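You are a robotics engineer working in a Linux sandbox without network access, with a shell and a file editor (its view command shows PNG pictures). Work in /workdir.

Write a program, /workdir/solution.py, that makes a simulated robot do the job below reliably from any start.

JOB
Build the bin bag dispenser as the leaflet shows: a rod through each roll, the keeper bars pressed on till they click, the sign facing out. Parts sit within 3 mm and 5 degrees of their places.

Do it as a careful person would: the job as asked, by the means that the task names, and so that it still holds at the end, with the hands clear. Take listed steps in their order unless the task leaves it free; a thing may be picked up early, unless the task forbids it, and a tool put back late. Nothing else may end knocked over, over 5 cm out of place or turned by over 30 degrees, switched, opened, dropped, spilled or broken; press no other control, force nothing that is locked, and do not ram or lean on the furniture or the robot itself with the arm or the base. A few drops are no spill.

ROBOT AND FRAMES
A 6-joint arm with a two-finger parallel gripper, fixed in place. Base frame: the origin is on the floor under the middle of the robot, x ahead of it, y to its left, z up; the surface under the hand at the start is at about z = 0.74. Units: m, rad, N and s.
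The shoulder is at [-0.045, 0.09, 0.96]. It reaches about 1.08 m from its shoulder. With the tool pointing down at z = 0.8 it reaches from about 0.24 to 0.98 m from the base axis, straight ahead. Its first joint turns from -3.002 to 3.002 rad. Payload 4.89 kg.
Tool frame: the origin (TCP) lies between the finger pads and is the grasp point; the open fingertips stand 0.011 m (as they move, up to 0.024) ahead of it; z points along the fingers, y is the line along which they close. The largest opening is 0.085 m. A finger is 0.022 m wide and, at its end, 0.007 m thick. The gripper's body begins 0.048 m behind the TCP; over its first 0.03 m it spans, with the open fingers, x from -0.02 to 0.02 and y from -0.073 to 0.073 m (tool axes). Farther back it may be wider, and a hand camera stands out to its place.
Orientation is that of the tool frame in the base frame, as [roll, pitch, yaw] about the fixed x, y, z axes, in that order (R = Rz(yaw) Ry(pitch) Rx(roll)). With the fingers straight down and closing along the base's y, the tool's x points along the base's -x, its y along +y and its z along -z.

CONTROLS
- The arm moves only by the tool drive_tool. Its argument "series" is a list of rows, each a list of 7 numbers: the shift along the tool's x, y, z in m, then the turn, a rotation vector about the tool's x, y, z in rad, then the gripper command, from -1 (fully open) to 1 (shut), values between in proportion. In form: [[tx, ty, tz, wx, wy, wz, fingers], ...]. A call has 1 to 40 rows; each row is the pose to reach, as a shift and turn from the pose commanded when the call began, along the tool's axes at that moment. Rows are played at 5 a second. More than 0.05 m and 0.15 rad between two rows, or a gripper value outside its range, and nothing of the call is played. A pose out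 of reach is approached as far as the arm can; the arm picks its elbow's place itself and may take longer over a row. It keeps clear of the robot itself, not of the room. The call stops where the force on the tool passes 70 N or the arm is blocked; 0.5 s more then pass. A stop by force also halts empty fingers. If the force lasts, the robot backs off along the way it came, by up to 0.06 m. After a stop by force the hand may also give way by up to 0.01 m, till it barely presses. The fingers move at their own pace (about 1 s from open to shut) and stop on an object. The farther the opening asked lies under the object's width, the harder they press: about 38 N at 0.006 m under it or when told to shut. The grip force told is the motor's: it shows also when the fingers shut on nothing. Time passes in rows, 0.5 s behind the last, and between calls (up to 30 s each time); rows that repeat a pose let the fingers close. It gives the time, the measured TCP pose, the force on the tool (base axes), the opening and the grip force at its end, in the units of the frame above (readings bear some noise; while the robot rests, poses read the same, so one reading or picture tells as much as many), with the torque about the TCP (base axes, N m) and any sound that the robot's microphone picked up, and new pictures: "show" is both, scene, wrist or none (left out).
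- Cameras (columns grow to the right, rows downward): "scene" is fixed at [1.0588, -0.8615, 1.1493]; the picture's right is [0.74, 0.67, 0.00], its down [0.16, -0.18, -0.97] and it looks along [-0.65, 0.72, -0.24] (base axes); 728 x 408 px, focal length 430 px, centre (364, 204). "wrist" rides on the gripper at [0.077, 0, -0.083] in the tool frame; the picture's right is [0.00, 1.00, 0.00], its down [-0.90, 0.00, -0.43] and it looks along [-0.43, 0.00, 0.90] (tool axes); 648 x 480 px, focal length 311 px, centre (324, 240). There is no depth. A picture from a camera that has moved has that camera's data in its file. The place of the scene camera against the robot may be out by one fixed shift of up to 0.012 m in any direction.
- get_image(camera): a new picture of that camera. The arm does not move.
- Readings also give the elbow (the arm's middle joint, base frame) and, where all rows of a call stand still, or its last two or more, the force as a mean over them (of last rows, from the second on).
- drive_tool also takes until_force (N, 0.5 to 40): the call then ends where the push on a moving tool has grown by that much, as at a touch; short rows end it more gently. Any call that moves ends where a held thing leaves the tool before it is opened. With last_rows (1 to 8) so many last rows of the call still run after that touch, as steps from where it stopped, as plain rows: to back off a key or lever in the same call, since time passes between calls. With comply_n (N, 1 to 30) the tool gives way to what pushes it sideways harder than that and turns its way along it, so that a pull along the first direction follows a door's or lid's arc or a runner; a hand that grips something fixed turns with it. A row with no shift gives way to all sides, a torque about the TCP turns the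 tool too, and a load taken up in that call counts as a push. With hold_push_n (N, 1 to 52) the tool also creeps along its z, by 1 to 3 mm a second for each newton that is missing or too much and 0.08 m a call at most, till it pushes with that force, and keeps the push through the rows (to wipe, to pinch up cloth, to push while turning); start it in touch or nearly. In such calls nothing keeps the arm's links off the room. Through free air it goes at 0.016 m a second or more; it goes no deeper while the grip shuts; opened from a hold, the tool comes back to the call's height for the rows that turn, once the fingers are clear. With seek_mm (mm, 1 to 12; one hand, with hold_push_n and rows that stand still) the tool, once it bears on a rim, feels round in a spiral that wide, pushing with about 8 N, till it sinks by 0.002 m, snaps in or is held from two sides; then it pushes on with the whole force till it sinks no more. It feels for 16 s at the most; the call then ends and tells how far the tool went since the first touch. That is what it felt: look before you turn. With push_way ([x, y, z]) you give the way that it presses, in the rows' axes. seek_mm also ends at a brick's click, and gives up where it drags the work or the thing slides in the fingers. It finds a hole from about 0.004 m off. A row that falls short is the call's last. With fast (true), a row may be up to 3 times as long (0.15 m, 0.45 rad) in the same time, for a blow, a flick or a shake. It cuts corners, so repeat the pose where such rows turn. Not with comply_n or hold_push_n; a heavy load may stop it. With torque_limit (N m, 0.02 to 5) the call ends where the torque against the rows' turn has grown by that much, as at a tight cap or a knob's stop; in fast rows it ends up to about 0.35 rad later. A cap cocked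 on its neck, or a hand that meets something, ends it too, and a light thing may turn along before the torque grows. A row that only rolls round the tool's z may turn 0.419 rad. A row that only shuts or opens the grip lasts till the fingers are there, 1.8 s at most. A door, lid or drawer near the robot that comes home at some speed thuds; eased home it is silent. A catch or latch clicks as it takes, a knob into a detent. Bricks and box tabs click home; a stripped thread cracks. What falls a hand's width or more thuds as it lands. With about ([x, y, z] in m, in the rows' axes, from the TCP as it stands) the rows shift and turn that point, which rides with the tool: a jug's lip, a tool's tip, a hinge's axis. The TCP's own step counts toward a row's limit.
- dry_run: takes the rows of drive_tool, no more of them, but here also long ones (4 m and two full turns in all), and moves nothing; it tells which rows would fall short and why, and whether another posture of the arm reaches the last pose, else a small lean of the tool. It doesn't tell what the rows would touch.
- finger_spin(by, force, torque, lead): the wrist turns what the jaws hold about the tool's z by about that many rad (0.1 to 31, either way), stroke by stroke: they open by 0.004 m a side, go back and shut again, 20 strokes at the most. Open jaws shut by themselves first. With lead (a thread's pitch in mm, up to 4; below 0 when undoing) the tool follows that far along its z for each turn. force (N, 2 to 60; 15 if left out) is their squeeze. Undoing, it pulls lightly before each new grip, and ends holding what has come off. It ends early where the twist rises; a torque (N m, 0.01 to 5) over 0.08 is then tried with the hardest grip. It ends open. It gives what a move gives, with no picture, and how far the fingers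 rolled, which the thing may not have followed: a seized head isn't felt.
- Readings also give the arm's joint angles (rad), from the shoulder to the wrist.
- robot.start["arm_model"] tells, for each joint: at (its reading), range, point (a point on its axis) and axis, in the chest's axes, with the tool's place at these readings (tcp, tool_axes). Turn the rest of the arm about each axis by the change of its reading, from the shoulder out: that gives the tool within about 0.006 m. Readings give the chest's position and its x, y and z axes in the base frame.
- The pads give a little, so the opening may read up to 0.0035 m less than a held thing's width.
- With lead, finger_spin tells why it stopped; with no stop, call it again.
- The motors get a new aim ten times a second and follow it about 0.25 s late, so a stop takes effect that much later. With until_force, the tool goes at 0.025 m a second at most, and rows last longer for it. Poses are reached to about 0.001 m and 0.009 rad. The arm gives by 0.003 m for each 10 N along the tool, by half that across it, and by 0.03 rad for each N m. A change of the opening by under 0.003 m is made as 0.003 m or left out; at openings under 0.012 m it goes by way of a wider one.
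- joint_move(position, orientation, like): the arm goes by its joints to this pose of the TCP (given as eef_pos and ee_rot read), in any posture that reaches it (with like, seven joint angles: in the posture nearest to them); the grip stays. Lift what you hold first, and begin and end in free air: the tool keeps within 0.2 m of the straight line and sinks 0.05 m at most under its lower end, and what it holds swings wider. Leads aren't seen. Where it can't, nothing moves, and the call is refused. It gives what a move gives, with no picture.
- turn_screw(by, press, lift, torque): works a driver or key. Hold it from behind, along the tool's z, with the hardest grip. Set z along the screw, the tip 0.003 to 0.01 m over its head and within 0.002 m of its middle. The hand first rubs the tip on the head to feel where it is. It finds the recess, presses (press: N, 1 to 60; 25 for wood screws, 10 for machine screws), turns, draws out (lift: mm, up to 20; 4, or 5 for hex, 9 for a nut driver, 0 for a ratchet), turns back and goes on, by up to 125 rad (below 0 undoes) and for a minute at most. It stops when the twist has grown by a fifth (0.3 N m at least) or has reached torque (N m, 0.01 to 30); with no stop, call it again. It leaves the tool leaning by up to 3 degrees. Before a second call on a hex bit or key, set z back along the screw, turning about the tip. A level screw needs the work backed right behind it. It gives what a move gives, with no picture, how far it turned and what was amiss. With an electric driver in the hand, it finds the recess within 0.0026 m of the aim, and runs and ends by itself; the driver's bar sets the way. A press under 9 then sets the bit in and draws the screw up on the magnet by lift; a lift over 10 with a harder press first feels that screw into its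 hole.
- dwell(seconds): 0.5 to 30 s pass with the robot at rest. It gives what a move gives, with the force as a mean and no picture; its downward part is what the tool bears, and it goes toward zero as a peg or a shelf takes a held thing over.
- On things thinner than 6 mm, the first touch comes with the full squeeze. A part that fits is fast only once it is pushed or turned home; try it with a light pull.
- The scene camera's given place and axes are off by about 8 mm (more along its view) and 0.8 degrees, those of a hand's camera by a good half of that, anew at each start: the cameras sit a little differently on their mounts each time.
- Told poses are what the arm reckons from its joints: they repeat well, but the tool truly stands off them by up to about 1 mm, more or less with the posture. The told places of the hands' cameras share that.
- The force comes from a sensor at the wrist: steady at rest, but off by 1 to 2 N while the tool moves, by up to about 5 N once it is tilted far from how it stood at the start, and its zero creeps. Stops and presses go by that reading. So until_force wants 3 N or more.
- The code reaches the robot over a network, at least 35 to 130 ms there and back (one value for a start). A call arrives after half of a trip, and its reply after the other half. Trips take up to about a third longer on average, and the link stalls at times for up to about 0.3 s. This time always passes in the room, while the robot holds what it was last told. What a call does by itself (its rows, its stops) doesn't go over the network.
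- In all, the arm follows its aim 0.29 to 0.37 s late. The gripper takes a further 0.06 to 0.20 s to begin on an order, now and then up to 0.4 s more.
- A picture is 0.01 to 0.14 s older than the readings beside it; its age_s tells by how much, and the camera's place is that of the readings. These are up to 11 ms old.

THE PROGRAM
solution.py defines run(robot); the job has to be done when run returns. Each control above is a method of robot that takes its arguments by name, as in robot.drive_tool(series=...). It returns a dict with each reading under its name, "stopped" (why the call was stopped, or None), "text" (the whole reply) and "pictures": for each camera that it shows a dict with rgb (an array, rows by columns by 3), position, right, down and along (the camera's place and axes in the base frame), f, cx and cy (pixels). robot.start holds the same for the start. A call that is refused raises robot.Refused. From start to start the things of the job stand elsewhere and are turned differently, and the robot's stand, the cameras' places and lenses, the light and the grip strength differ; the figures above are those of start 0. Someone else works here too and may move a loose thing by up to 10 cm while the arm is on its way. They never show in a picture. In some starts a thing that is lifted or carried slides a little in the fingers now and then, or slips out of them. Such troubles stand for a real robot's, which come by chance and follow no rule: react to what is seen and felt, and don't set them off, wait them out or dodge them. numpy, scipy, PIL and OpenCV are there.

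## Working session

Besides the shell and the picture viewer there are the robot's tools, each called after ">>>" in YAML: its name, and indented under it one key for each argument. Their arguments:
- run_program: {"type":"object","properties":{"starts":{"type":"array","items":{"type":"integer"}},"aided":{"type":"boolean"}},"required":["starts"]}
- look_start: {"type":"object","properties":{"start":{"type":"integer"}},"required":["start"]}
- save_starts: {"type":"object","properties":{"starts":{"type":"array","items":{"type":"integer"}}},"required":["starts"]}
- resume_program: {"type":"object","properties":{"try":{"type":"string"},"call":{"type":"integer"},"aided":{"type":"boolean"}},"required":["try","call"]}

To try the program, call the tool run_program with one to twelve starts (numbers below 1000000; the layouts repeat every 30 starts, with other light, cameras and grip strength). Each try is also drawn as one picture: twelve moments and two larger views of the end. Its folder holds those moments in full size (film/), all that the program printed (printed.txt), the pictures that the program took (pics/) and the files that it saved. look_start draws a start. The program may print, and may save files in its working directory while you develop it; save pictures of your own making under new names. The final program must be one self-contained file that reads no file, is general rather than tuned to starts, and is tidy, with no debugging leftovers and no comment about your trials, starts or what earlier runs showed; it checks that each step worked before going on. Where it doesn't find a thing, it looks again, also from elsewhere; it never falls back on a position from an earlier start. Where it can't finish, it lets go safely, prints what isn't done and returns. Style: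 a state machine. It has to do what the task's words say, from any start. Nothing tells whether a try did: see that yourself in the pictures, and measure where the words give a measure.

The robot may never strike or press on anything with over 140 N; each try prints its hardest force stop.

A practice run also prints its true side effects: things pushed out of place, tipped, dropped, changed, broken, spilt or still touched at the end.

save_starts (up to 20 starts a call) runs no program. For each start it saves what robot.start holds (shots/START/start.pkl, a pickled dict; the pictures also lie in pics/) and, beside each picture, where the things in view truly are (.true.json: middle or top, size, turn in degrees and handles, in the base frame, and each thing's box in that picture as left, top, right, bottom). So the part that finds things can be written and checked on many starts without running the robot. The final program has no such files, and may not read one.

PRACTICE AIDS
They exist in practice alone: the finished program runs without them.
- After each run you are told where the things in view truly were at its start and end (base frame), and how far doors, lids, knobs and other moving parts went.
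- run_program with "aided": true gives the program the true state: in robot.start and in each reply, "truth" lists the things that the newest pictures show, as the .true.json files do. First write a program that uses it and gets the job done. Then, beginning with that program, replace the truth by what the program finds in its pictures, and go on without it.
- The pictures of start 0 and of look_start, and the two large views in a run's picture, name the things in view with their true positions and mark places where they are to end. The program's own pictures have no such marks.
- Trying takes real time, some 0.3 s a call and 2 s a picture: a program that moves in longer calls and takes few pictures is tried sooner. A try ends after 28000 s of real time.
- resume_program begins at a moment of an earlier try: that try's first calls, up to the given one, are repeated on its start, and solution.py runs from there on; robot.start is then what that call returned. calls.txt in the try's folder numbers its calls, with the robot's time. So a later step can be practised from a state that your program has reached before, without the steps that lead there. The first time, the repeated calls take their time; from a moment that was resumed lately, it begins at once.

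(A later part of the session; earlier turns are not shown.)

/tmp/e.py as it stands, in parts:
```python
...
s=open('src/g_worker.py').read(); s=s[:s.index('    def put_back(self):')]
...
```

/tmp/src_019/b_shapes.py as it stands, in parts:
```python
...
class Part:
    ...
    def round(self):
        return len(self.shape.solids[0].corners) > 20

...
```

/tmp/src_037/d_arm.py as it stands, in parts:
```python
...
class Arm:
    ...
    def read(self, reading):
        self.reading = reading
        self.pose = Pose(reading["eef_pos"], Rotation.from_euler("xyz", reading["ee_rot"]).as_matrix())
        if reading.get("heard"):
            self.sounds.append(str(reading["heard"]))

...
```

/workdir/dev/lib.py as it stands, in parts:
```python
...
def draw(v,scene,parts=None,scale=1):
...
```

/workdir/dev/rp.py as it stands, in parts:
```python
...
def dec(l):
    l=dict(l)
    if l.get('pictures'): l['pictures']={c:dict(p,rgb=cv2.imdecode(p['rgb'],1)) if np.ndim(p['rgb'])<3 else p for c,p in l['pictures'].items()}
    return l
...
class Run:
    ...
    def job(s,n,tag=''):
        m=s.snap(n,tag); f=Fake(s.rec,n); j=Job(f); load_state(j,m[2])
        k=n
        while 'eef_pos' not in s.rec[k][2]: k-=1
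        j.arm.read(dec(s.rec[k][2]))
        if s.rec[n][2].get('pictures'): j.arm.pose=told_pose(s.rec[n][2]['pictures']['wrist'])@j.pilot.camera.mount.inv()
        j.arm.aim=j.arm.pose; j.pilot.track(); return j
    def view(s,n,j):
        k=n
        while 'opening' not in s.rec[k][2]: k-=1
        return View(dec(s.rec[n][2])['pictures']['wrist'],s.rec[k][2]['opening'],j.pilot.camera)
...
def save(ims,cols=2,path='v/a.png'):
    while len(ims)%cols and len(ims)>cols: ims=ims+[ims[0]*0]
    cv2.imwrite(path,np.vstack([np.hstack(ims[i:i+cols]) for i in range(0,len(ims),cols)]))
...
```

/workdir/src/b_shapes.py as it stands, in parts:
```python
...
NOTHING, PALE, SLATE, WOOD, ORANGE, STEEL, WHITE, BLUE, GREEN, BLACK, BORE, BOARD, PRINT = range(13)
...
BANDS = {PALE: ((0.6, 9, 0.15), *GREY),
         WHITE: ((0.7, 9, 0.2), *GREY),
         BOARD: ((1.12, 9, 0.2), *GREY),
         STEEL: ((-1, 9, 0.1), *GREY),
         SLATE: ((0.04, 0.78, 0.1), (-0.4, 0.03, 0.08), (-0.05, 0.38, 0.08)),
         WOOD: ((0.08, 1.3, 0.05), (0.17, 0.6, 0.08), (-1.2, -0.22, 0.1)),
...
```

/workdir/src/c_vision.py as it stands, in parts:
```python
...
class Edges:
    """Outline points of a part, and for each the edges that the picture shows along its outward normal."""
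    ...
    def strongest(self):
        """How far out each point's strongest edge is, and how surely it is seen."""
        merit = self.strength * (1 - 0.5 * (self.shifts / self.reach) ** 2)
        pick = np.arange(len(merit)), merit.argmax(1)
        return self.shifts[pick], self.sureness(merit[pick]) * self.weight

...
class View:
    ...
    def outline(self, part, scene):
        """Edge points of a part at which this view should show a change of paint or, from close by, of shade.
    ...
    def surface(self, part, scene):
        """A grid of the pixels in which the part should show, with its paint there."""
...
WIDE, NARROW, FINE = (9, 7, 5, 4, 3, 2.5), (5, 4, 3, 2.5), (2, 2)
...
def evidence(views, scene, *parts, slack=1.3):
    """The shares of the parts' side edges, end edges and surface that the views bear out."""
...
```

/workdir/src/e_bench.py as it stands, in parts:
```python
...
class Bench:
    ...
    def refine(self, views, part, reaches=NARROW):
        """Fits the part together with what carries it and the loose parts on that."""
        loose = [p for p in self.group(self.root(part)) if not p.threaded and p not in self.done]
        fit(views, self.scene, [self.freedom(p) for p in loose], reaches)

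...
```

```bash
cd /workdir && cat > /tmp/t1.py <<'E'
exec(open('dev/rp.py').read())
r=Run(44)
print([(m[0],m[1][:30]) for m in r.models if 262<m[0]<280])
ims=[]
for n in (270,273):
    im=dec(r.rec[n][2])['pictures']['wrist']['rgb'][:,:,::-1].copy()
    ims.append(cv2.resize(im[120:440,164:484],None,fx=2,fy=2,interpolation=cv2.INTER_CUBIC))
save(ims)
E
python /tmp/t1.py; sed -n 1,330p src/c_vision.py
```

```text
[(264, 'one plate rack'), (270, 'setback')]


# ---------------------------------------------------------------- seeing

REMAP_LIMIT = 30000      # OpenCV samples no more points than this in a row


def between(value, lo, hi, soft):
    return np.clip((value - lo) / soft + 0.5, 0, 1) * np.clip((hi - value) / soft + 0.5, 0, 1)


def told_pose(picture):
    axes = np.column_stack([picture[k] for k in ("right", "down", "along")])
    return Pose(picture["position"], Rotation.from_matrix(axes).as_matrix())


class Camera:
    """The hand camera: its lens, how it really sits against its told place, and the table's grey in it."""

    def __init__(self, picture, tool):
        self.mount, self.error = tool.inv() @ told_pose(picture), Pose()
        self.f, self.centre = picture["f"], vec(picture["cx"], picture["cy"]) - 0.5
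        self.size = np.shape(picture["rgb"])[:2]
        self.grey = None
        self.mask_margin = 20

    def project(self, local):
        depth = np.maximum(local[..., 2], 1e-3)
        return local[..., :2] / depth[..., None] * self.f + self.centre, depth

    def beside_hand(self, opening):
        """The pixels that the hand leaves free."""
        hand = np.zeros(self.size, np.uint8)
        for solid in hand_shape(round(opening * 1000)).solids[:5]:
            pixels, _ = self.project((self.mount @ self.error).inv() @ solid.corners)
            cv2.fillConvexPoly(hand, cv2.convexHull(np.clip(pixels, -4000, 4000).round().astype(np.int32)), 1)
        clear = 1 - cv2.dilate(hand, np.ones((2 * self.mask_margin + 1,) * 2, np.uint8))
        clear[:4] = clear[-4:] = clear[:, :4] = clear[:, -4:] = 0
        return clear

    def learn_grey(self, pictures):
        """Takes the commonest tint among the lighter pixels for that of the table."""
        pixels = np.vstack([cv2.blur(np.asarray(p["rgb"], np.float32), (3, 3))[:self.size[0] // 2:4, ::4].reshape(-1, 3)
                            for p in pictures]) + 1
        light = pixels.mean(1)
        pixels = pixels[light > 0.6 * np.percentile(light, 85)]
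        tint = np.log(pixels[:, [0, 2]] / pixels[:, 1:2])
        counts, a, b = np.histogram2d(*tint.T, bins=60, range=[(-0.3, 0.3), (-0.4, 0.2)])
        i, j = np.unravel_index(cv2.GaussianBlur(counts, (0, 0), 1.5).argmax(), counts.shape)
        off = np.linalg.norm(tint - (a[i] + 0.005, b[j] + 0.005), axis=1)
        self.grey = np.median(pixels[off < 0.04], axis=0).astype(np.float32)


class Edges:
    """Outline points of a part, and for each the edges that the picture shows along its outward normal."""

    def __init__(self, view, part, scene, reach):
        self.view, self.reach = view, reach
        self.points, self.pixels, along, self.across, change, either, self.crease = view.outline(part, scene)
        way = view.project(self.points + 1e-3 * part.pose.R[:, 1])[0] - self.pixels
        self.endwise = np.abs((way * self.across).sum(1)) > 0.6 * np.linalg.norm(way, axis=1)
        self.weight = np.where(either & ~self.crease, 0.5, 1)
        steps = np.arange(-reach - 1.0, reach + 1.01, 0.5)
        line = self.pixels[:, None] + steps[None, :, None] * self.across[:, None]
        profile = sum(view.sample(view.rgb, line + s * along[:, None]) for s in (-1, 0, 1)) / 3
        slope = ((profile[:, 2:] - profile[:, :-2]) * change[:, None]).sum(2)
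        slope[either] = np.abs(slope[either])
        a, b, c = slope[:, :-2], slope[:, 1:-1], slope[:, 2:]
        self.strength = np.where((b >= a) & (b > c), b, 0)
        self.shifts = steps[2:-2] + 0.25 * ((a - c) / np.minimum(a - 2 * b + c, -1e-6)).clip(-1, 1)

    @staticmethod
    def sureness(strength):
        return np.clip((strength - 0.02) / 0.04, 0, 1)

    def strongest(self):
        """How far out each point's strongest edge is, and how surely it is seen."""
        merit = self.strength * (1 - 0.5 * (self.shifts / self.reach) ** 2)
        pick = np.arange(len(merit)), merit.argmax(1)
        return self.shifts[pick], self.sureness(merit[pick]) * self.weight

    def merits(self):
        """How much each edge counts; a point's weaker edges count for a little less than its strongest."""
        relative = self.strength / (self.strength.max(1, keepdims=True) + 1e-9)
        return self.sureness(self.strength) * (0.4 + 0.6 * relative) * self.weight[:, None]

    def support(self, points):
        """For each set of moved outline points, the share of side points plus that of end points that lie on edges."""
        bump = np.exp(-0.5 * (np.arange(-5, 6) / 2.0) ** 2)
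        hits = np.zeros((len(self.points), self.strength.shape[1] + 12))
        for k, height in enumerate(bump):
            band = hits[:, 1 + k:1 + k + self.strength.shape[1]]
            np.maximum(band, height * self.sureness(self.strength), out=band)
        hits -= cv2.blur(hits, (25, 1))
        shift = ((self.view.project(points)[0] - self.pixels) * self.across).sum(-1)
        column = np.clip(np.round(2 * (shift + self.reach)).astype(int) + 6, 0, hits.shape[1] - 1)
        share = np.where(self.endwise, 1 / max(self.endwise.sum(), 3), 1 / max((~self.endwise).sum(), 8))
        return hits[np.arange(len(self.points)), column] @ share


class View:
    """One picture of the hand camera."""

    def __init__(self, picture, opening, camera):
        self.told, self.camera, self.opening = told_pose(picture), camera, opening
        self.rgb = cv2.GaussianBlur(np.asarray(picture["rgb"], np.float32), (0, 0), 0.7) / camera.grey
        self.clear = camera.beside_hand(opening)
        self.maps = {}

    @property
    def pose(self):
        return self.told @ self.camera.error

    @classmethod
    def of_fingers(cls, shots, camera):
        """What stays the same in pictures taken at one opening, as a view in the tool frame."""
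        picture, opening = shots[0]
        view = cls({**picture, "rgb": np.median([p["rgb"] for p, _ in shots], axis=0)}, opening, camera)
        view.told, view.clear = camera.mount, np.ones_like(view.clear)
        return view

    def project(self, points):
        return self.camera.project(self.pose.inv() @ points)

    def rays(self, pixels):
        local = np.column_stack([(pixels - self.camera.centre) / self.camera.f, np.ones(len(pixels))])
        return (local / np.linalg.norm(local, axis=1, keepdims=True)) @ self.pose.R.T

    @cached_property
    def shades(self):
        """Each pixel's lightness, and how much redder and bluer than green it is."""
        r, g, b = (cv2.GaussianBlur(self.rgb, (0, 0), 0.7) + 0.03).transpose(2, 0, 1)
        return (r + g + b) / 3, np.log(r / g), np.log(b / g)

    def within(self, *bands):
        return math.prod(between(shade, *band) for shade, band in zip(self.shades, bands))

    def likeness(self, paint):
        """How much each pixel looks like this paint, from 0 to 1."""
        if paint not in self.maps:
            self.maps[paint] = self.within(*BANDS[paint])
            if paint == SLATE:
                self.maps[paint] = np.maximum(self.maps[paint], self.within(*PLAIN_SLATE))
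        return self.maps[paint]

    def standing_out(self, paint):
        """How much each pixel looks like a part of this paint and unlike the table or a shadow."""
        light = self.shades[0]

        def lighter(size):
            return light / (cv2.morphologyEx(light, cv2.MORPH_OPEN, np.ones((size, size), np.uint8)) + 0.02)

        if paint == STEEL:
            glint = between(lighter(9), 1.25, 99, 0.2) * between(light, 0.9, 99, 0.3)
            return cv2.dilate(glint * self.likeness(STEEL), np.ones((2, 2), np.uint8))
        if paint == WHITE:
            white = self.likeness(WHITE) * between(lighter(55), 1.08, 99, 0.1) * between(light, 1.15, 99, 0.15)
            printed = np.max([white] + [self.likeness(k) for k in (BLUE, GREEN, BLACK)], axis=0)
            return cv2.morphologyEx(printed, cv2.MORPH_CLOSE, np.ones((5, 5), np.uint8))
        return self.within(*PLAIN_SLATE) if paint == SLATE else self.likeness(paint)

    @staticmethod
    def sample(image, pixels):
        """Values of an image at pixels given as rows of points."""
        if not pixels.size:
            return np.zeros(pixels.shape[:2] + image.shape[2:])
        if pixels.shape[1] > REMAP_LIMIT:
            return np.hstack([View.sample(image, half) for half in np.array_split(pixels, 2, axis=1)])
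        pixels = pixels.astype(np.float32)
        return cv2.remap(image, pixels[..., 0], pixels[..., 1], cv2.INTER_LINEAR)

    def shows(self, pixels):
        return self.sample(self.clear, pixels[None])[0] > 0

    def outline(self, part, scene):
        """Edge points of a part at which this view should show a change of paint or, from close by, of shade.

        Creases and bare steel may be lighter on either side, so their edges count either way.
        """
        shape, pose, eye = part.shape, part.pose, self.pose.p
        sight = pose.inv() @ eye - shape.points
        front1, front2 = (shape.face1 * sight).sum(1) > 0, (shape.face2 * sight).sum(1) > 0
        close = (np.linalg.norm(sight, axis=1) < 0.2) & (part.width > 0)
        index = np.flatnonzero(np.where(close | (shape.paints != shape.paints[0]), front1 | front2, front1 != front2))
        points = pose @ shape.points[index]
        pixels, depth = self.project(points)
        along = self.project(points + 1e-3 * shape.tangents[index] @ pose.R.T)[0] - pixels
        stretch = np.linalg.norm(along, axis=1) + 1e-9
        along /= stretch[:, None]
        keep = (depth > 0.03) & (stretch > 0.1e-3 * self.camera.f / depth) & self.shows(pixels)
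        index, points, pixels, along = (a[keep] for a in (index, points, pixels, along))
        across = along[:, ::-1] * (1, -1)
        distance = np.linalg.norm(points - eye, axis=1)
        (d1, p1, n1), (d2, p2, n2) = (cast(scene, eye, self.rays(pixels + s * across)) for s in (-0.8, 0.8))
        own = shape.paints[index]
        crease = close[index] & (p1 == p2) & ((n1 * n2).sum(1) < 0.85) & (np.abs(along[:, 0]) > 0.9)
        first = np.where(crease, np.abs(d1 - distance) < np.abs(d2 - distance), p1 == own)
        keep = ((p1 != p2) | crease) & (p1 != PRINT) & (p2 != PRINT) & (np.where(first, p1, p2) == own)
        keep &= np.abs(np.where(first, d1, d2) - distance) < 0.03
        keep &= np.where(first, d2, d1) > distance - 0.003
        change = COLOURS[p2] - COLOURS[p1]
        either = crease | (np.minimum(p1, p2) <= PALE) & (np.maximum(p1, p2) == STEEL)
        change -= change.mean(1, keepdims=True) * np.maximum(BY_TINT[p1], BY_TINT[p2])[:, None]
        change[either] = 1.0
        size = np.linalg.norm(change, axis=1)
        keep &= size > 0.1
        outward = np.where(first, 1.0, -1.0)[:, None]
        return (points[keep], pixels[keep], along[keep], (across * outward)[keep],
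                (change * outward)[keep] / size[keep, None], either[keep], crease[keep])

    def surface(self, part, scene):
        """A grid of the pixels in which the part should show, with its paint there."""
        corners, _ = self.project(part.pose @ part.shape.corners)
        lo, hi = np.clip([corners.min(0), corners.max(0)], 0, self.camera.size[::-1])
        pixels = np.mgrid[lo[0]:hi[0]:3.0, lo[1]:hi[1]:3.0].reshape(2, -1).T
        pixels = pixels[self.shows(pixels)]
        depth, paint, normal = cast([part], self.pose.p, self.rays(pixels))
        paint[(paint == WHITE) & (normal[:, 2] < 0.5)] = STEEL       # in the shade it may be any grey
        pixels, depth, paint = (a[paint != NOTHING] for a in (pixels, depth, paint))
        keep = cast([p for p in scene if p is not part], self.pose.p, self.rays(pixels))[0] > depth
        return pixels[keep], paint[keep]

    def colours(self, part, scene):
        """For pixels in which the part should show a telling paint, how much they look like it."""
        return [self.likeness(k)[int(v), int(u)] for (u, v), k in zip(*self.surface(part, scene))
                if k not in (PALE, PRINT)]

    def favour(self, part, scene, rival):
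        """Of the pixels that clearly tell the part's pose from a rival one, the share that speaks for the rival."""
        twin, paint = Part(part.name, part.shape, local=rival), part.shape.paints[0]
        others = [p for p in scene if p is not part]
        pixels = np.vstack([self.surface(p, others)[0] for p in (part, twin)])
        first, second = (np.mean([cast(others + [p], self.pose.p, self.rays(pixels + (0, blur)))[1] == paint
                                  for blur in (-1.5, 1.5)], axis=0) for p in (part, twin))
        alike, telling = self.sample(self.likeness(paint), pixels[None])[0], np.abs(first - second) == 1
        return np.where(second, alike, 1 - alike)[telling].sum() / max(telling.sum(), 12)

    def hidden(self, points, scene):
        """Which of the points are out of the picture or behind something."""
        sight = points - self.pose.p
        lengths = np.linalg.norm(sight, axis=1)
        behind = cast(scene, self.pose.p, sight / lengths[:, None])[0] < lengths - 0.004
        return behind | ~self.shows(self.project(points)[0])

    def face_colours(self, part, scene, x, y, z):
        """The colours at those points of a grid in the part's frame that this view shows."""
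        points = part.pose @ np.stack(np.meshgrid(x, y, z), -1).reshape(-1, 3)
        return self.sample(self.rgb, self.project(points[~self.hidden(points, scene)])[0][None])[0] + 0.03

    def blue_field(self, sign, scene):
        """How much bluer the sign is where its blue field should be than at the black one; 0 if no print shows."""
        fields = [np.log(self.face_colours(sign, scene, -0.002, np.linspace(*span(0.018, y), 12),
                                           np.linspace(0.006, 0.03, 9))) for y in (-0.05, 0, 0.05)]
        if min(map(len, fields)) < 10 or np.percentile(fields[1] @ (-0.5, 1, -0.5), 70) < 0.08:
            return 0.0
        return np.percentile(fields[0] @ (-1, 0, 1), 70) - np.percentile(fields[2] @ (-1, 0, 1), 70)

    def groove(self, keeper, scene):
        """How much darker than its rims a line along the keeper bar's underside is; None if that does not show."""
        strips = [self.face_colours(keeper, scene, x, np.linspace(-0.09, 0.09, 40), 0)[:, 0]
                  for x in np.linspace(-0.0075, 0.0075, 21)]
        if unit(keeper.centre - self.pose.p) @ keeper.pose.R[:, 2] < 0.3 or min(map(len, strips)) < 8:
            return None
        profile = np.array([np.median(strip) for strip in strips])
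        rims = np.minimum(np.maximum.accumulate(profile), np.maximum.accumulate(profile[::-1])[::-1])
        return (1 - profile / rims)[4:-4].max()


class Freedom:
    """The motions open to a part, and how far each is expected to go.

    `spread` has six entries: shifts along, then turns about, the axes of `frame`.
    """

    def __init__(self, part, spread, frame=None):
        self.part, self.spread = part, np.array(spread, float)
        self.offset = part.pose.inv() @ (frame or part.pose)
        self.free = np.flatnonzero(self.spread)
        self.moved = np.zeros(6)

    def rates(self, points, pull):
        frame = self.part.pose @ self.offset
        return np.hstack([pull @ frame.R, np.cross(points - frame.p, pull) @ frame.R])[:, self.free]

    def step(self, values):
        change = np.zeros(6)
        change[self.free] = values
        self.moved += change
        self.part.local = self.part.local @ self.offset @ Pose(change[:3], turn(change[3:])) @ self.offset.inv()


WIDE, NARROW, FINE = (9, 7, 5, 4, 3, 2.5), (5, 4, 3, 2.5), (2, 2)


def settle(rates, shifts, merits, spread, gone, change, scales):
    """Robust least squares in which each point follows the one of its edges that suits it best.

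    Returns how well the points then lie on edges, and the change of the unknowns.
    """
    rows = np.arange(len(rates))
    for scale in scales:
        weights = merits / (1 + ((shifts - (rates @ change)[:, None]) / scale) ** 2)
        pick = rows, weights.argmax(1)
        normal = (rates.T * weights[pick]) @ rates + np.diag(spread ** -2)
        change = np.linalg.solve(normal, rates.T @ (weights[pick] * shifts[pick]) - gone / spread ** 2)
    return weights[pick].sum() - 0.5 * (((gone + change) / spread) ** 2).sum(), change


def fit(views, scene, freedoms, reaches=NARROW, calibrate=False, fingers=None):
    """Moves parts (and, to calibrate, the camera on its mount) till their outlines lie on seen edges.

    `fingers` is a view in the tool frame whose finger pads then tie the camera to the hand.
    """
    camera = views[0].camera
    ends = np.cumsum([0] + [len(f.free) for f in freedoms])
    swell, mount = [0.3], [0.005, 0.005, 0.008, 0.008, 0.008, 0.008]
    spread = np.concatenate([f.spread[f.free] for f in freedoms] + [swell] + [mount] * calibrate)
    sights = [(view, part, scene, 1) for view, part in product(views, scene)
              if not part.threaded and any(part.goes_with(freedom.part) for freedom in freedoms)]
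    if fingers:
        pads = Part("pads", pads_shape(fingers.opening))
        sights.append((fingers, pads, [pads], 20))
    for reach in reaches:
        blocks = []
        for view, part, around, weight in sights:
            edges = Edges(view, part, around, reach)
            local = view.pose.inv() @ edges.points
            slant = -(edges.across * local[:, :2]).sum(1) / local[:, 2]
            pull = np.column_stack([edges.across, slant]) * camera.f / local[:, 2:]
            rates = np.zeros((len(local), len(spread)))
```

View /workdir/v/a.png

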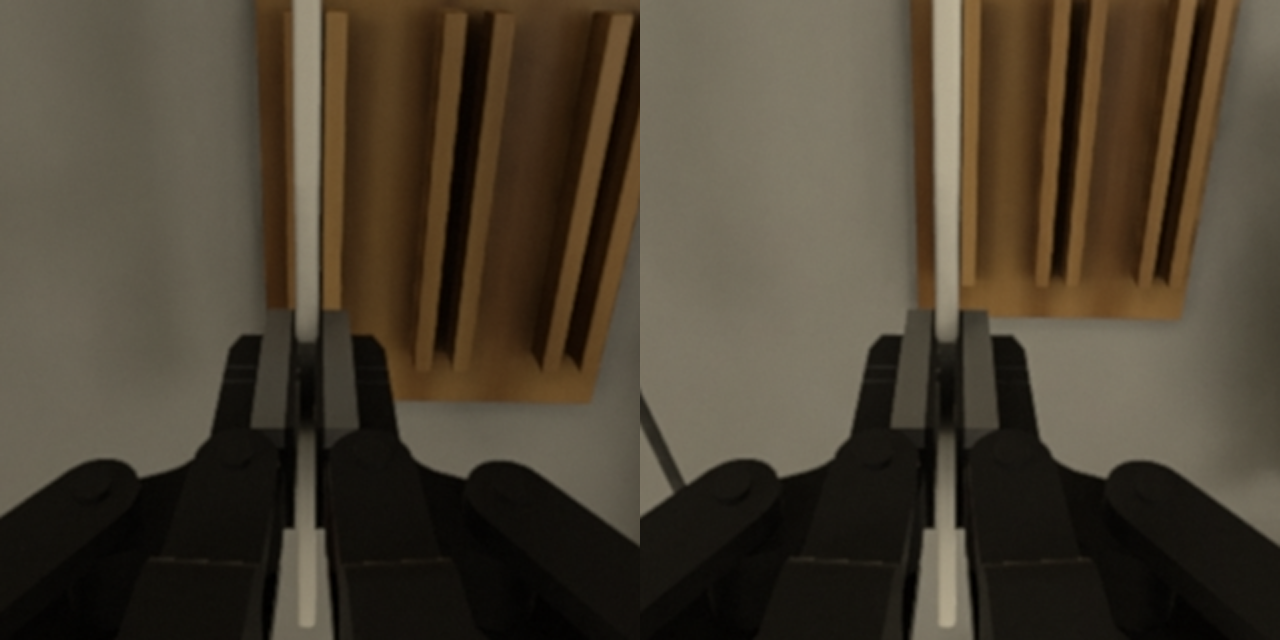

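```bash
cd /workdir && cat > /tmp/t1.py <<'E'
exec(open('dev/rp.py').read())
r=Run(44)
j=r.job(270); b=j.bench; v=r.view(270,j); s=b.sign
print(s.carrier.name, s.local.p, s.tumbled)
print(evidence([v],b.scene,s))
b.refine([v],s,FINE); print(evidence([v],b.scene,s), s.local.p)
px,paint=v.surface(s,b.scene)
print(Counter(paint.tolist()))
for k in set(paint.tolist()):
    p=px[paint==k].astype(int)
    print(k,[np.percentile(sh[p[:,1],p[:,0]],[5,25,50,75,95]).round(2) for sh in v.shades])
print(BANDS[WHITE],BANDS[STEEL], j.pilot.camera.grey)
E
python /tmp/t1.py; sed -n 330,420p src/c_vision.py; grep -n "BANDS" -A14 src/b_shapes.py | head -40
```

```text
hand [ 3.56740826e-04 -2.50000001e-05  4.62071985e-02] False
Evidence(sides=np.float64(0.0), ends=np.float64(0.5), colour=np.float32(0.73801184))
Evidence(sides=np.float64(0.0), ends=np.float64(0.5), colour=np.float32(0.73801184)) [ 3.56740826e-04 -2.50000001e-05  4.62071985e-02]
Counter({6: 284, 12: 1})
12 [array([0.47, 0.47, 0.47, 0.47, 0.47]), array([0.24, 0.24, 0.24, 0.24, 0.24]), array([-0.42, -0.42, -0.42, -0.42, -0.42])]
6 [array([0.36, 0.72, 1.14, 1.23, 1.27]), array([0.  , 0.01, 0.01, 0.02, 0.2 ]), array([-0.36, -0.04, -0.01, -0.01, -0.01])]
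((0.7, 9, 0.2), (-0.12, 0.14, 0.08), (-0.22, 0.15, 0.1)) ((-1, 9, 0.1), (-0.12, 0.14, 0.08), (-0.22, 0.15, 0.1)) [124.44444  117.888885 101.333336]
            rates = np.zeros((len(local), len(spread)))
            for k, freedom in enumerate(freedoms):
                if part.goes_with(freedom.part):
                    rates[:, ends[k]:ends[k + 1]] = freedom.rates(edges.points, pull @ view.pose.R.T)
                    rates[:, ends[-1]] = ~edges.crease
            if calibrate:
                rates[:, -6:] = np.column_stack([-pull, -np.cross(local, pull)])
            shift, trust = edges.strongest()
            blocks.append((rates, shift[:, None], weight * trust[:, None], edges.shifts, weight * edges.merits()))
        rates, strongest, trust, shifts, merits = (np.concatenate(b) for b in zip(*blocks))
        spread[ends[-1]] = min(0.3, (0.5 * trust.sum() + 1e-9) ** -0.5)
        gone, still = np.zeros(len(spread)), np.zeros(len(spread))
        gone[:ends[-1]] = np.concatenate([f.moved[f.free] for f in freedoms])
        _, change = settle(rates, strongest, trust, spread, gone, still, reach / np.array([1, 2, 4, 6, 6]))
        if reach <= NARROW[0]:
            tries = [settle(rates, shifts, merits, spread, gone, start, (1.2, 0.8, 0.6, 0.6))
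                     for start in (still, change)]
            _, change = max(tries, key=itemgetter(0))
        for k, freedom in enumerate(freedoms):
            freedom.step(change[ends[k]:ends[k + 1]])
        if calibrate:
            camera.error = camera.error @ Pose(change[-6:-3], turn(change[-3:]))


def align(views, scene, part, frame, shifts, turns, caution=1.0):
    """Tries every pair of a shift and a turn (in the axes of `frame`) on a part, and makes the likeliest one."""
    outlines, best = [Edges(view, part, scene, 45) for view in views], (-math.inf, Pose())
    for rotvec in turns:
        merit = np.mean([edges.support(frame @ ((frame.inv() @ edges.points) @ turn(rotvec).T + shifts[:, None]))
                         for edges in outlines], axis=0)
        merit -= caution * (20 * np.linalg.norm(shifts, axis=1) + np.linalg.norm(rotvec))
        if merit.max() > best[0]:
            best = merit.max(), Pose(shifts[merit.argmax()], turn(rotvec))
    part.pose = frame @ best[1] @ frame.inv() @ part.pose


class HeldRod:
    """Finds how a rod sits in the fingers, however far it has swung, by how well its outline lies on edges.

    A guess is the middle of the end next to the camera and a point of the axis between the pads, in the tool frame.
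    """

    def __init__(self, view, rod):
        self.view, self.eye = view, rod.carrier.pose.inv() @ view.pose
        self.slopes = np.dstack([*np.gradient(np.log(view.shades[0] + 0.05))[::-1], view.clear]).astype(np.float32)
        way = -rod.local.R[:, 1] * np.sign(rod.local.R[0, 1])
        behind = (rod.local.p - 0.012 * UP) @ way
        self.grip, self.stub = (rod.local.p - behind * way) * (1, 0, 1), ROD_HALF - behind
        self.across = np.cross(EYE[1], way)

    def on_edges(self, points, tangents):
        """For each row of points, how clearly edges run through them along the tangents."""
        pixels, ahead = (self.view.camera.project(self.eye.inv() @ p)[0] for p in (points, points + 1e-3 * tangents))
        u, v = unit(ahead - pixels + 1e-9).transpose(2, 0, 1)
        du, dv, shown = View.sample(self.slopes, pixels).transpose(2, 0, 1)
        clearness = (np.abs(du * v - dv * u) - np.abs(du * u + dv * v)) / (np.hypot(du, dv) + 0.02)
        return (shown * clearness + 0.25 * (1 - shown)).mean(1)

    def merit(self, ends, grips, detail=2):
        def arc(along, radius, angles):
            rim = np.cos(angles)[:, None] * side + np.sin(angles)[:, None] * up
            return self.on_edges(ends + along * way + radius * rim, np.cross(way, rim))

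        def sides(first, last, count):
            axis = ends + np.geomspace(first, last, count)[:, None] * way + ROD_R * sine * up
            return sum(self.on_edges(axis + s * ROD_R * np.sqrt(1 - sine ** 2) * side, way) for s in BOTH_WAYS) / 2

        merit = -0.02 * (((grips - self.grip) / (0.005, 0.0007, 0.005)) ** 2).sum(-1)
        merit -= 0.02 * ((np.linalg.norm(grips - ends, axis=1) - self.stub) / 0.004) ** 2
        ends, way = ends[:, None], unit(grips - ends)[:, None]
        sight = np.cross(way, np.cross(self.eye.p - ends, way))
        up, side = unit(sight), np.cross(way, unit(sight))
        sine = np.minimum(ROD_R / np.linalg.norm(sight, axis=2, keepdims=True), 0.9)
        merit += arc(0, ROD_END_R, np.linspace(0, 2 * math.pi, 16 * detail, endpoint=False))
        merit += sides(0.005, 0.065, 10 * detail)
        if detail > 1:
            merit += 0.5 * sides(0.11, 0.23, 12)
            merit += 0.4 * arc(2 * ROD_HALF - 0.003, ROD_R, np.linspace(0.5, math.pi - 0.5, 7))
        return np.where((way[:, 0, 2] > 0.34) & (way[:, 0, 2] < 0.85), merit, -1)

    def seeds(self):
        pixels = np.mgrid[-100:101:2.0, -160:280:2.0].reshape(2, -1).T + (self.view.camera.centre[0], 0)
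        rays = self.view.rays(pixels) @ self.view.pose.R @ self.eye.R.T
        ends = (self.eye.p + rays[:, None] * np.geomspace(0.035, 0.11, 26)[:, None]).reshape(-1, 3)
        stubs = np.linalg.norm(ends - self.grip, axis=1)
        ends = ends[(np.abs(stubs - self.stub) < 0.016) & (np.abs(ends[:, 1]) < 0.004)]
        merit = np.concatenate([self.merit(some, self.grip + 0 * some, 1) for some in np.array_split(ends, 8)])
        guesses = product(ends[np.argsort(-merit)[:40]], self.grip + np.outer(np.arange(-5, 6) * 0.002, self.across))
        return np.array(list(guesses)).transpose(1, 0, 2)

    def best(self):
14:BANDS = {PALE: ((0.6, 9, 0.15), *GREY),
15-         WHITE: ((0.7, 9, 0.2), *GREY),
16-         BOARD: ((1.12, 9, 0.2), *GREY),
17-         STEEL: ((-1, 9, 0.1), *GREY),
18-         SLATE: ((0.04, 0.78, 0.1), (-0.4, 0.03, 0.08), (-0.05, 0.38, 0.08)),
19-         WOOD: ((0.08, 1.3, 0.05), (0.17, 0.6, 0.08), (-1.2, -0.22, 0.1)),
20-         ORANGE: ((0.25, 9, 0.1), (0.52, 9, 0.14), (-9, -0.2, 0.1)),
21-         BLUE: ((-1, 9, 0.1), (-9, -0.2, 0.1), (0.32, 9, 0.12)),
22-         GREEN: ((-1, 9, 0.1), (-9, -0.25, 0.1), (-9, -0.2, 0.1)),
23-         BLACK: ((-1, 0.5, 0.15), (-0.15, 0.18, 0.1), (-0.2, 0.2, 0.1)),
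24-         BORE: ((-1, 0.45, 0.15), (-0.1, 9, 0.1))}
25-PLAIN_SLATE = (0.04, 1.1, 0.1), (-0.25, -0.035, 0.03), (0.0, 0.2, 0.04)
26-
27-# How far the edges of each paint are told by tint alone, and not by lightness.
28-BY_TINT = np.array([{WOOD: 0.6, ORANGE: 0.95}.get(paint, 0.3) for paint in range(len(COLOURS))])
```

```bash
cd /workdir && cat >> /tmp/t1.py <<'E'
e=Edges(v,s,b.scene,2)
print(len(e.points)); 
out=v.outline(s,b.scene)
print(out[1].round(1)[:40], out[4].round(2)[:10])
print(e.strongest())
im=draw(v,b.scene,scale=3)
cv2.imwrite('v/a.png',im[0:1100,700:1300])
E
python /tmp/t1.py | tail -80; grep -n "def evidence" -A32 src/c_vision.py; grep -n "def sign_shape" -A16 src/b_shapes.py; grep -n "^COLOURS" -B6 -A8 src/b_shapes.py
```

```text
hand [ 3.56740826e-04 -2.50000001e-05  4.62071985e-02] False
Evidence(sides=np.float64(0.0), ends=np.float64(0.5), colour=np.float32(0.73801184))
Evidence(sides=np.float64(0.0), ends=np.float64(0.5), colour=np.float32(0.73801184)) [ 3.56740826e-04 -2.50000001e-05  4.62071985e-02]
Counter({6: 284, 12: 1})
12 [array([0.47, 0.47, 0.47, 0.47, 0.47]), array([0.24, 0.24, 0.24, 0.24, 0.24]), array([-0.42, -0.42, -0.42, -0.42, -0.42])]
6 [array([0.36, 0.72, 1.14, 1.23, 1.27]), array([0.  , 0.01, 0.01, 0.02, 0.2 ]), array([-0.36, -0.04, -0.01, -0.01, -0.01])]
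((0.7, 9, 0.2), (-0.12, 0.14, 0.08), (-0.22, 0.15, 0.1)) ((-1, 9, 0.1), (-0.12, 0.14, 0.08), (-0.22, 0.15, 0.1)) [124.44444  117.888885 101.333336]
24
[[322.2  96.6]
 [320.8  96.6]
 [319.5  96.6]
 [322.3  98.5]
 [320.4  98.5]
 [318.5  98.5]
 [313.4 114.2]
 [313.5 135.5]
 [313.6 155.7]
 [313.7 174.9]
 [313.8 193.1]
 [313.9 210.4]
 [313.9 226.8]
 [314.  242.5]
 [314.1 257.4]
 [325.4 257.5]
 [325.6 242.5]
 [325.8 226.9]
 [326.  210.4]
 [326.2 193.2]
 [326.5 175. ]
 [326.7 155.8]
 [327.  135.7]
 [327.3 114.3]] [[-0.12 -0.51 -0.85]
 [-0.12 -0.51 -0.85]
 [-0.12 -0.51 -0.85]
 [-0.58 -0.58 -0.58]
 [-0.58 -0.58 -0.58]
 [-0.58 -0.58 -0.58]
 [-0.12 -0.51 -0.85]
 [-0.12 -0.51 -0.85]
 [-0.12 -0.51 -0.85]
 [-0.12 -0.51 -0.85]]
(array([ 0.16477943,  0.37916103,  0.64440712,  2.05559004,  2.17224255,
        2.20473693, -2.25      , -1.75      , -1.75      , -1.75      ,
       -1.75      , -1.75      , -1.75      , -1.75      , -1.75      ,
       -2.25      , -2.25      , -2.25      , -2.25      , -2.25      ,
       -2.25      , -2.25      , -2.25      , -2.25      ]), array([1., 1., 1., 1., 1., 1., 0., 0., 0., 0., 0., 0., 0., 0., 0., 0., 0.,
       0., 0., 0., 0., 0., 0., 0.]))
439:def evidence(views, scene, *parts, slack=1.3):
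440-    """The shares of the parts' side edges, end edges and surface that the views bear out."""
441-    hits, endwise, colours = [], [], []
442-    for view, part in product(views, parts):
443-        edges = Edges(view, part, scene, slack + 1.7)
444-        shift, trust = edges.strongest()
445-        hits.append((trust > 0.2) & (np.abs(shift) < slack))
446-        endwise.append(edges.endwise)
447-        colours += view.colours(part, scene)
448-    hits, endwise = np.concatenate(hits), np.concatenate(endwise)
449-    sides = hits[~endwise] if (~endwise).sum() >= 8 else hits
450-    return Evidence(sides.sum() / max(len(sides), 8), hits[endwise].sum() / max(endwise.sum(), 3),
451-                    sum(colours) / max(len(colours), 10))
452-
453-
454-def search(views, parts, centre, reach, yaws, count):
455-    """Where on the table the parts, moved as one, match the pictures' colours best.
456-
457-    Returns motions that map present poses to found ones, the best first.
458-    """
459-    cell = 0.004
460-    frame = flat(*parts[0].centre[:2], 0, parts[0].pose.yaw)
461-    corners = frame.inv() @ np.vstack([p.pose @ p.shape.corners for p in parts])
462-    size = int(np.linalg.norm(corners[:, :2], axis=1).max() / cell) + 4
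463-    line = np.arange(-size, size + 0.1, 0.5) * cell
464-    spots = np.stack(np.meshgrid(line, line, [2.0]), -1).reshape(-1, 3)
465-    depth, paint, _ = cast(parts, frame @ spots, np.tile(-UP, (len(spots), 1)))
466-    away, nearest = distance_transform_edt((paint == NOTHING).reshape(len(line), -1), return_indices=True)
467-    spots[:, 2] = 2.0 - depth.reshape(away.shape)[tuple(nearest)].ravel()
468-    rim = ((away > 2) & (away < 7)).ravel()
469-    use = ((paint != NOTHING) | rim) & (paint != STEEL) & (paint != PRINT)
470-    spots, paint = spots[use], paint[use]
471-    zone = (spots[:, 1] > corners[:, 1].max() - 0.015) * 1 - (spots[:, 1] < corners[:, 1].min() + 0.015)
152:def sign_shape():
153-    """The print is on the side towards -x, with its blue field towards -y."""
154-    return Shape([box(span(0.002), span(SIGN_HALF), (0, SIGN_H), WHITE),
155-                  box((-0.00205, -0.002), span(0.0725), (0.002, SIGN_H - 0.002), PRINT)])
156-
157-
158-def rack_shape():
159-    solids = [box(span(0.063), span(0.085), (0, RACK_FLOOR), WOOD)]
160-    for x, slot in ((-RACK_PITCH, 0.0034), (0.0, 0.0034), (RACK_PITCH, 0.0024)):
161-        solids += [box((x + s * slot, x + s * (slot + 0.006)), span(0.06), (RACK_FLOOR, RIB_TOP), WOOD)
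162-                   for s in (-1, 1)]
163-    return Shape(solids)
164-
165-
166-def rest_shape():
167-    solids = [box((0.05 * s, 0.06 * s), span(0.06), (0, 0.006), WOOD) for s in (-1, 1)]
168-    for y in span(0.066):
1-
2-# ---------------------------------------------------------------- what the parts look like
3-
4-NOTHING, PALE, SLATE, WOOD, ORANGE, STEEL, WHITE, BLUE, GREEN, BLACK, BORE, BOARD, PRINT = range(13)
5-
6-# Typical colour of each paint, with the table's grey at 1.
7:COLOURS = np.array([[1.0, 1.0, 1.0], [1.0, 1.0, 1.0], [0.42, 0.48, 0.55], [0.80, 0.55, 0.28],
8-                    [1.30, 0.62, 0.28], [1.05, 1.05, 1.05], [1.35, 1.35, 1.30], [0.20, 0.50, 1.00],
9-                    [0.32, 0.78, 0.30], [0.16, 0.16, 0.17], [0.15, 0.09, 0.05], [1.45, 1.45, 1.42],
10-                    [1.0, 1.0, 1.0]])
11-
12-# The bands (from, to, softness) of lightness, redness and blueness in which each paint shows.
13-GREY = (-0.12, 0.14, 0.08), (-0.22, 0.15, 0.1)
14-BANDS = {PALE: ((0.6, 9, 0.15), *GREY),
15-         WHITE: ((0.7, 9, 0.2), *GREY),
```

View /workdir/v/a.png

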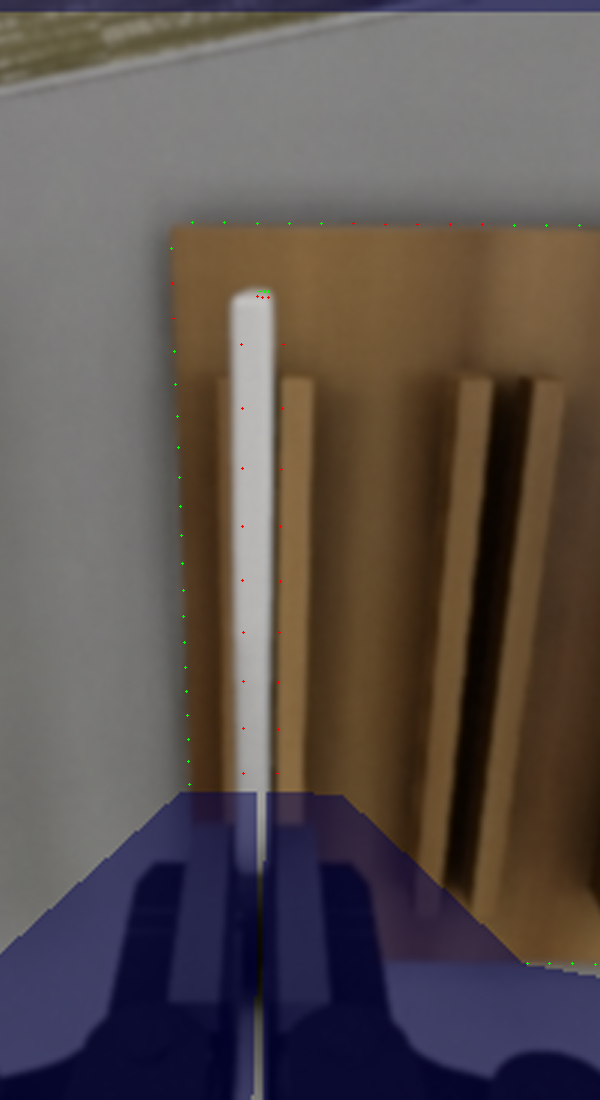

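```bash
cd /workdir && cat dev/spy.py | head -150
```

```text
# ================================================================ development spy (not part of the program)
import pickle, sys, time, traceback
_NAMES={'base':'dispenser base','leaflet':'dispenser leaflet','sign':'colour sign','blue roll':'blue bag roll','green roll':'green bag roll','black roll':'black bag roll'}
class Spy:
    def __init__(s,robot):
        s.r=robot; s.start=robot.start; s.Refused=robot.Refused; s.n=0; s.rec=[]; s.out=open('log.txt','w'); s.truth=robot.start.get('truth') or []; s.t=0; s.pics=0; s.models=[]; s.job=[]; s.plan=None; s.left=None
        s.keep('start',{},robot.start)
    def keep(s,name,kw,l):
        m={k:v for k,v in l.items() if k not in('pictures','text')}
        if l.get('pictures'):
            m['pictures']={c:dict(p,rgb=cv2.imencode('.png',np.asarray(p['rgb']))[1]) for c,p in l['pictures'].items() if c=='wrist'}; s.truth=l.get('truth') or []; s.pics+=1
        s.rec.append((name,kw,m))
    def drop(s,kw):
        j=s.job[0] if s.job else None; p=j and j.pilot.load; rows=kw['series']
        if not p: s.left=None
        if not p or not DROPS or 'until_force' in kw or j.arm.asked: return False
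        key=p.name.split()[-1]+('+rod' if len(j.bench.group(p))>1 else '')
        if s.plan is None:
            s.rng=np.random.default_rng(int(abs(s.start['eef_pos'][0])*1e4)+DROPS[0]); s.plan=list(DROPS[1])
        if key not in s.plan: return False
        if s.left is None: s.left=int(s.rng.integers(*(DROPS[2] if len(DROPS)>2 else (8,24))))
        if s.left>=len(rows): s.left-=len(rows); return False
        s.plan.remove(key); k=max(s.left,1); s.left=None
        l=s.r.drive_tool(series=rows[:k]); s.n+=1; s.keep('drive_tool',dict(series=rows[:k]),l)
        for g in (1-2*(l['opening']+0.012)/0.085,1):
            kw2=dict(series=[[0,0,0,0,0,0,float(max(g,-1))]]); l=s.r.drive_tool(**kw2); s.n+=1; s.keep('drive_tool',kw2,l)
        s.say(f"    .{s.n} DROP {key} row {k}/{len(rows)} {l['eef_pos']} o={l['opening']}"); s.dropped=dict(l,stopped='dropped'); return True
    def say(s,*a): print(*a,file=s.out); s.out.flush()
    def __getattr__(s,name):
        def call(**kw):
            if name=='drive_tool' and s.drop(kw): return s.dropped
            l=getattr(s.r,name)(**kw); s.n+=1; s.keep(name,kw,l); s.t=l.get('t',s.t)
            if name=='drive_tool':
                odd=[k[:12]+':'+str(v)[:70] for k,v in l.items() if k.startswith(('out of','heard'))]+(['STOP '+l['stopped'][:60]] if l['stopped'] else [])
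                s.say(f"    .{s.n} t={l['t']} {len(kw['series'])}r {kw.get('until_force','')} {l['eef_pos']} F{l['ft_force']} o={l['opening']}",*odd)
            return l
        return call
    def error(s,part):
        ts=[t for t in s.truth if t['name']==_NAMES.get(part.name,part.name)]
        if not ts: return ''
        c=part.pose@(0,0.0965,0.1325) if part.name=='leaflet' else part.centre
        t=min(ts,key=lambda t:np.linalg.norm(c-t['centre']))
        return 'err %s tilt %s'%((part.pose.R.T@(c-t['centre'])*1000).round(1).tolist(),t['tilt'])
def dump_state(j):
    b=j.bench; cam=j.pilot.camera; al=[b.table,b.hand]+b.parts+[b.astray]
    return dict(parts=[(p.local.p.tolist(),p.local.R.tolist(),al.index(p.carrier) if p.carrier else None,p.lost) for p in al],tumbled=[p.tumbled for p in al],
        cam=(cam.error.p.tolist(),cam.error.R.tolist(),None if cam.grey is None else cam.grey.tolist(),cam.mask_margin),done=[al.index(p) for p in j.done],surveyed=j.surveyed,berths=[[(al.index(c),q.p.tolist(),q.R.tolist()) for c,q in p.berths] for p in al],asked=j.arm.asked,front=b.front and (b.front.p.tolist(),b.front.R.tolist()))
def load_state(j,s):
    b=j.bench; cam=j.pilot.camera; al=[b.table,b.hand]+b.parts+[b.astray]
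    for p,(q,R,c,lost) in zip(al,s['parts']): p.local=Pose(q,R); p.carrier=None if c is None else al[c]; p.lost=lost
    for p,bs in zip(al,s.get('berths',[])): p.berths=[(al[c],Pose(q,R)) for c,q,R in bs]
    for p,t in zip(al,s.get('tumbled',[])): p.tumbled=t
    cam.error=Pose(*s['cam'][:2]); cam.grey=np.float32(s['cam'][2]); cam.mask_margin=s['cam'][3]; j.done.clear(); j.done.update(al[i] for i in s['done']); j.surveyed=s['surveyed']; j.arm.asked=s['asked']; b.front=s.get('front') and Pose(*s['front'])
def verdict(spy):
    try:
        ts=spy.r.get_image(camera='scene')['truth']; b=next(t for t in ts if t['name']=='dispenser base'); F=flat(*b['centre'][:2],0,math.radians(b['yaw']))@Pose((0,0.01,0)); out=[]
        want={'side plate':[(x,0,.781) for x in(-.095,.095)],'keeper bar':[(x,0,.815) for x in(-.095,.095)],'rod':[(0,y,.796) for y in(-.072,0,.072)],'colour sign':[(0,-.124,.766)],'blue bag roll':[(0,.072,.792)],'green bag roll':[(0,0,.792)],'black bag roll':[(0,-.072,.792)]}
        for t in ts:
            if t['name'] in want: e=min((F.inv()@np.array(t['centre'])-w for w in want[t['name']]),key=np.linalg.norm)*1000; out.append('%s %.1f'%(t['name'].split()[0],np.linalg.norm(e))+('(%.1f)'%e[0] if t['name'][-3:] in('rod','oll') else ''))
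        spy.say('VERDICT',len(out),', '.join(out))
    except Exception as e: spy.say('VERDICT ?',e)
RESUME=None
_run=run
def run(robot):
    spy=Spy(robot); job=spy.job
    def snap(tag):
        b=job[0].bench; cam=job[0].pilot.camera
        spy.models.append((spy.n,tag,dump_state(job[0])))
    def wrap_(cls,name,show):
        f=getattr(cls,name)
        def g(self,*a,**k):
            r=f(self,*a,**k); show(self,r,*a,**k); return r
        setattr(cls,name,g)
    def ev(b,views,p): return '%d/%d/%d'%tuple(100*np.array(evidence(views,b.scene,p))[:3])
    def on_borne(b,r,views,p,*a): spy.say(f'  seen#{spy.n}',p.name,bool(r),ev(b,views,p),spy.error(p)); snap('seen '+p.name)
    def on_one(b,r,v,p): spy.say(f'  one#{spy.n}',p.name,bool(r),np.round(evidence([v],b.scene,*b.group(p)),2).tolist(),spy.error(p)); snap('one '+p.name)
    def on_find(b,r,views,p,*a,**k): spy.say(f'  find#{spy.n}',p.name,r,ev(b,views,p) if r else '',p.centre.round(3)); snap('find '+p.name)
    def on_cal(b,r,views,*a,**k): c=views[0].camera.error; spy.say('  cal',(c.p*1000).round(1),(rotvec_of(c.R)*1000).round(1),b.table.pose.p[2].round(4)); snap('cal')
    wrap_(Bench,'borne_out',on_borne); wrap_(Bench,'confirm_as_one',on_one); wrap_(Bench,'find',on_find); wrap_(Bench,'calibrate',on_cal)
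    wrap_(Bench,'find_again',lambda b,r,v,p,*a: (spy.say(f'  fallen#{spy.n}',p.name,r,p.carrier.name,p.centre.round(3),p.pose.R[2].round(2),spy.error(p)),snap('fallen')))
    wrap_(View,'blue_field',lambda v,r,*a: spy.say('  blue %.2f'%r)); wrap_(View,'groove',lambda v,r,*a: r is not None and spy.say('  groove %.2f'%r))
    wrap_(Job,'push_rod',lambda j,r,rod,c: (spy.say(f'  pushrod#{spy.n}',r,'at %.1f'%(rod.local.p[1]*1000)),snap('rod')))
    wrap_(Job,'choose_grip',lambda j,r,p,*a: spy.say('  grip',p.name,(p.pose.inv()@r.pose).p.round(3),r.pose.R[:,2].round(2),'cpu %.0f'%time.process_time()))
    wrap_(Job,'hook_in',lambda j,r,*a: spy.say('  hook',r,(j.bench.sign.local@j.bench.sign.shape.middle*1000).round(1)))
    wrap_(Job,'pushed_along',lambda j,r,*a: spy.say('  pushed',r))
    wrap_(Bench,'gone',lambda b,r,v: r and spy.say('  gone',[p.name for p in r]))
    wrap_(Job,'next_state',lambda j,r: (spy.say('==',r.name,spy.n,'t',spy.t,'cpu %.0f'%time.process_time()),snap('== '+r.name)))
    wrap_(Job,'seated',lambda j,r,p: (spy.say('  seated',r,(p.local.p*1000).round(1),spy.error(p)),snap('seated')))
    def on_load(j,r,v):
        p=j.pilot.load; spy.say(f'  load#{spy.n}',p.name,ev(j.bench,[v],p),(p.local@p.shape.middle*1000).round(1).tolist(),'pitch %.1f'%math.degrees(math.asin(p.local.R[2,1])),'slope %.1f'%math.degrees(math.asin(p.pose.R[2,1])),spy.error(p)); snap('load')
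    wrap_(Job,'measure_load',on_load)
    init=Job.__init__
    def init2(self,r):
        job.append(self); init(self,r)
        if ONLY and not ONLY(self,self.bench.sign): self.done.add(self.bench.sign)
        if RESUME: load_state(self,RESUME[min(RESUME,key=lambda q:math.dist(q,self.arm.pose.p))]); self.pilot.track()
    Job.__init__=init2
    si=Setback.__init__
    def si2(self,*a): spy.say('!!',*a); snap('setback'); si(self,*a)
    Setback.__init__=si2
    if ONLY:
        fo=Job.first_open
        Job.first_open=lambda j,parts: fo(j,[p for p in parts if ONLY(j,p)])
    try: _run(spy)
    except BaseException:
        spy.say(traceback.format_exc()); print(traceback.format_exc()[-600:])
    finally:
        verdict(spy)
        pickle.dump((spy.rec,spy.models),open('rec.pkl','wb'))
DROPS=None; ONLY=None
```

```bash
cd /workdir && grep -h "load#.* sign" runs/*/log.txt | awk '{print $3,$5,$(NF-4),$(NF-3),$(NF-2)}' | awk 'NR%4==0' | head -80 | column -c 200; grep -c "sign sits askew" runs/*/log.txt | grep -v ":0"; grep -h "  cal" runs/037_start20/log.txt runs/037_start22/log.txt
```

```text
runs/025_start19/log.txt:7
runs/033_start19/log.txt:1
runs/040_start25/log.txt:1
runs/044_start20/log.txt:6
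  cal [ 0.7  1.3 -3.3] [ 0.8  9.3 -7.1] 0.7399
  cal [ 0.9  1.4 -2.9] [ 1.3  8.7 -7.3] 0.7404
  cal [-1.3  3.   4.7] [ 20.1 -16.3  -6.2] 0.7346
  cal [-6.3 -2.1 -4.4] [ 5.5 -6.2 -2.9] 0.7406bash: column: command not found
```

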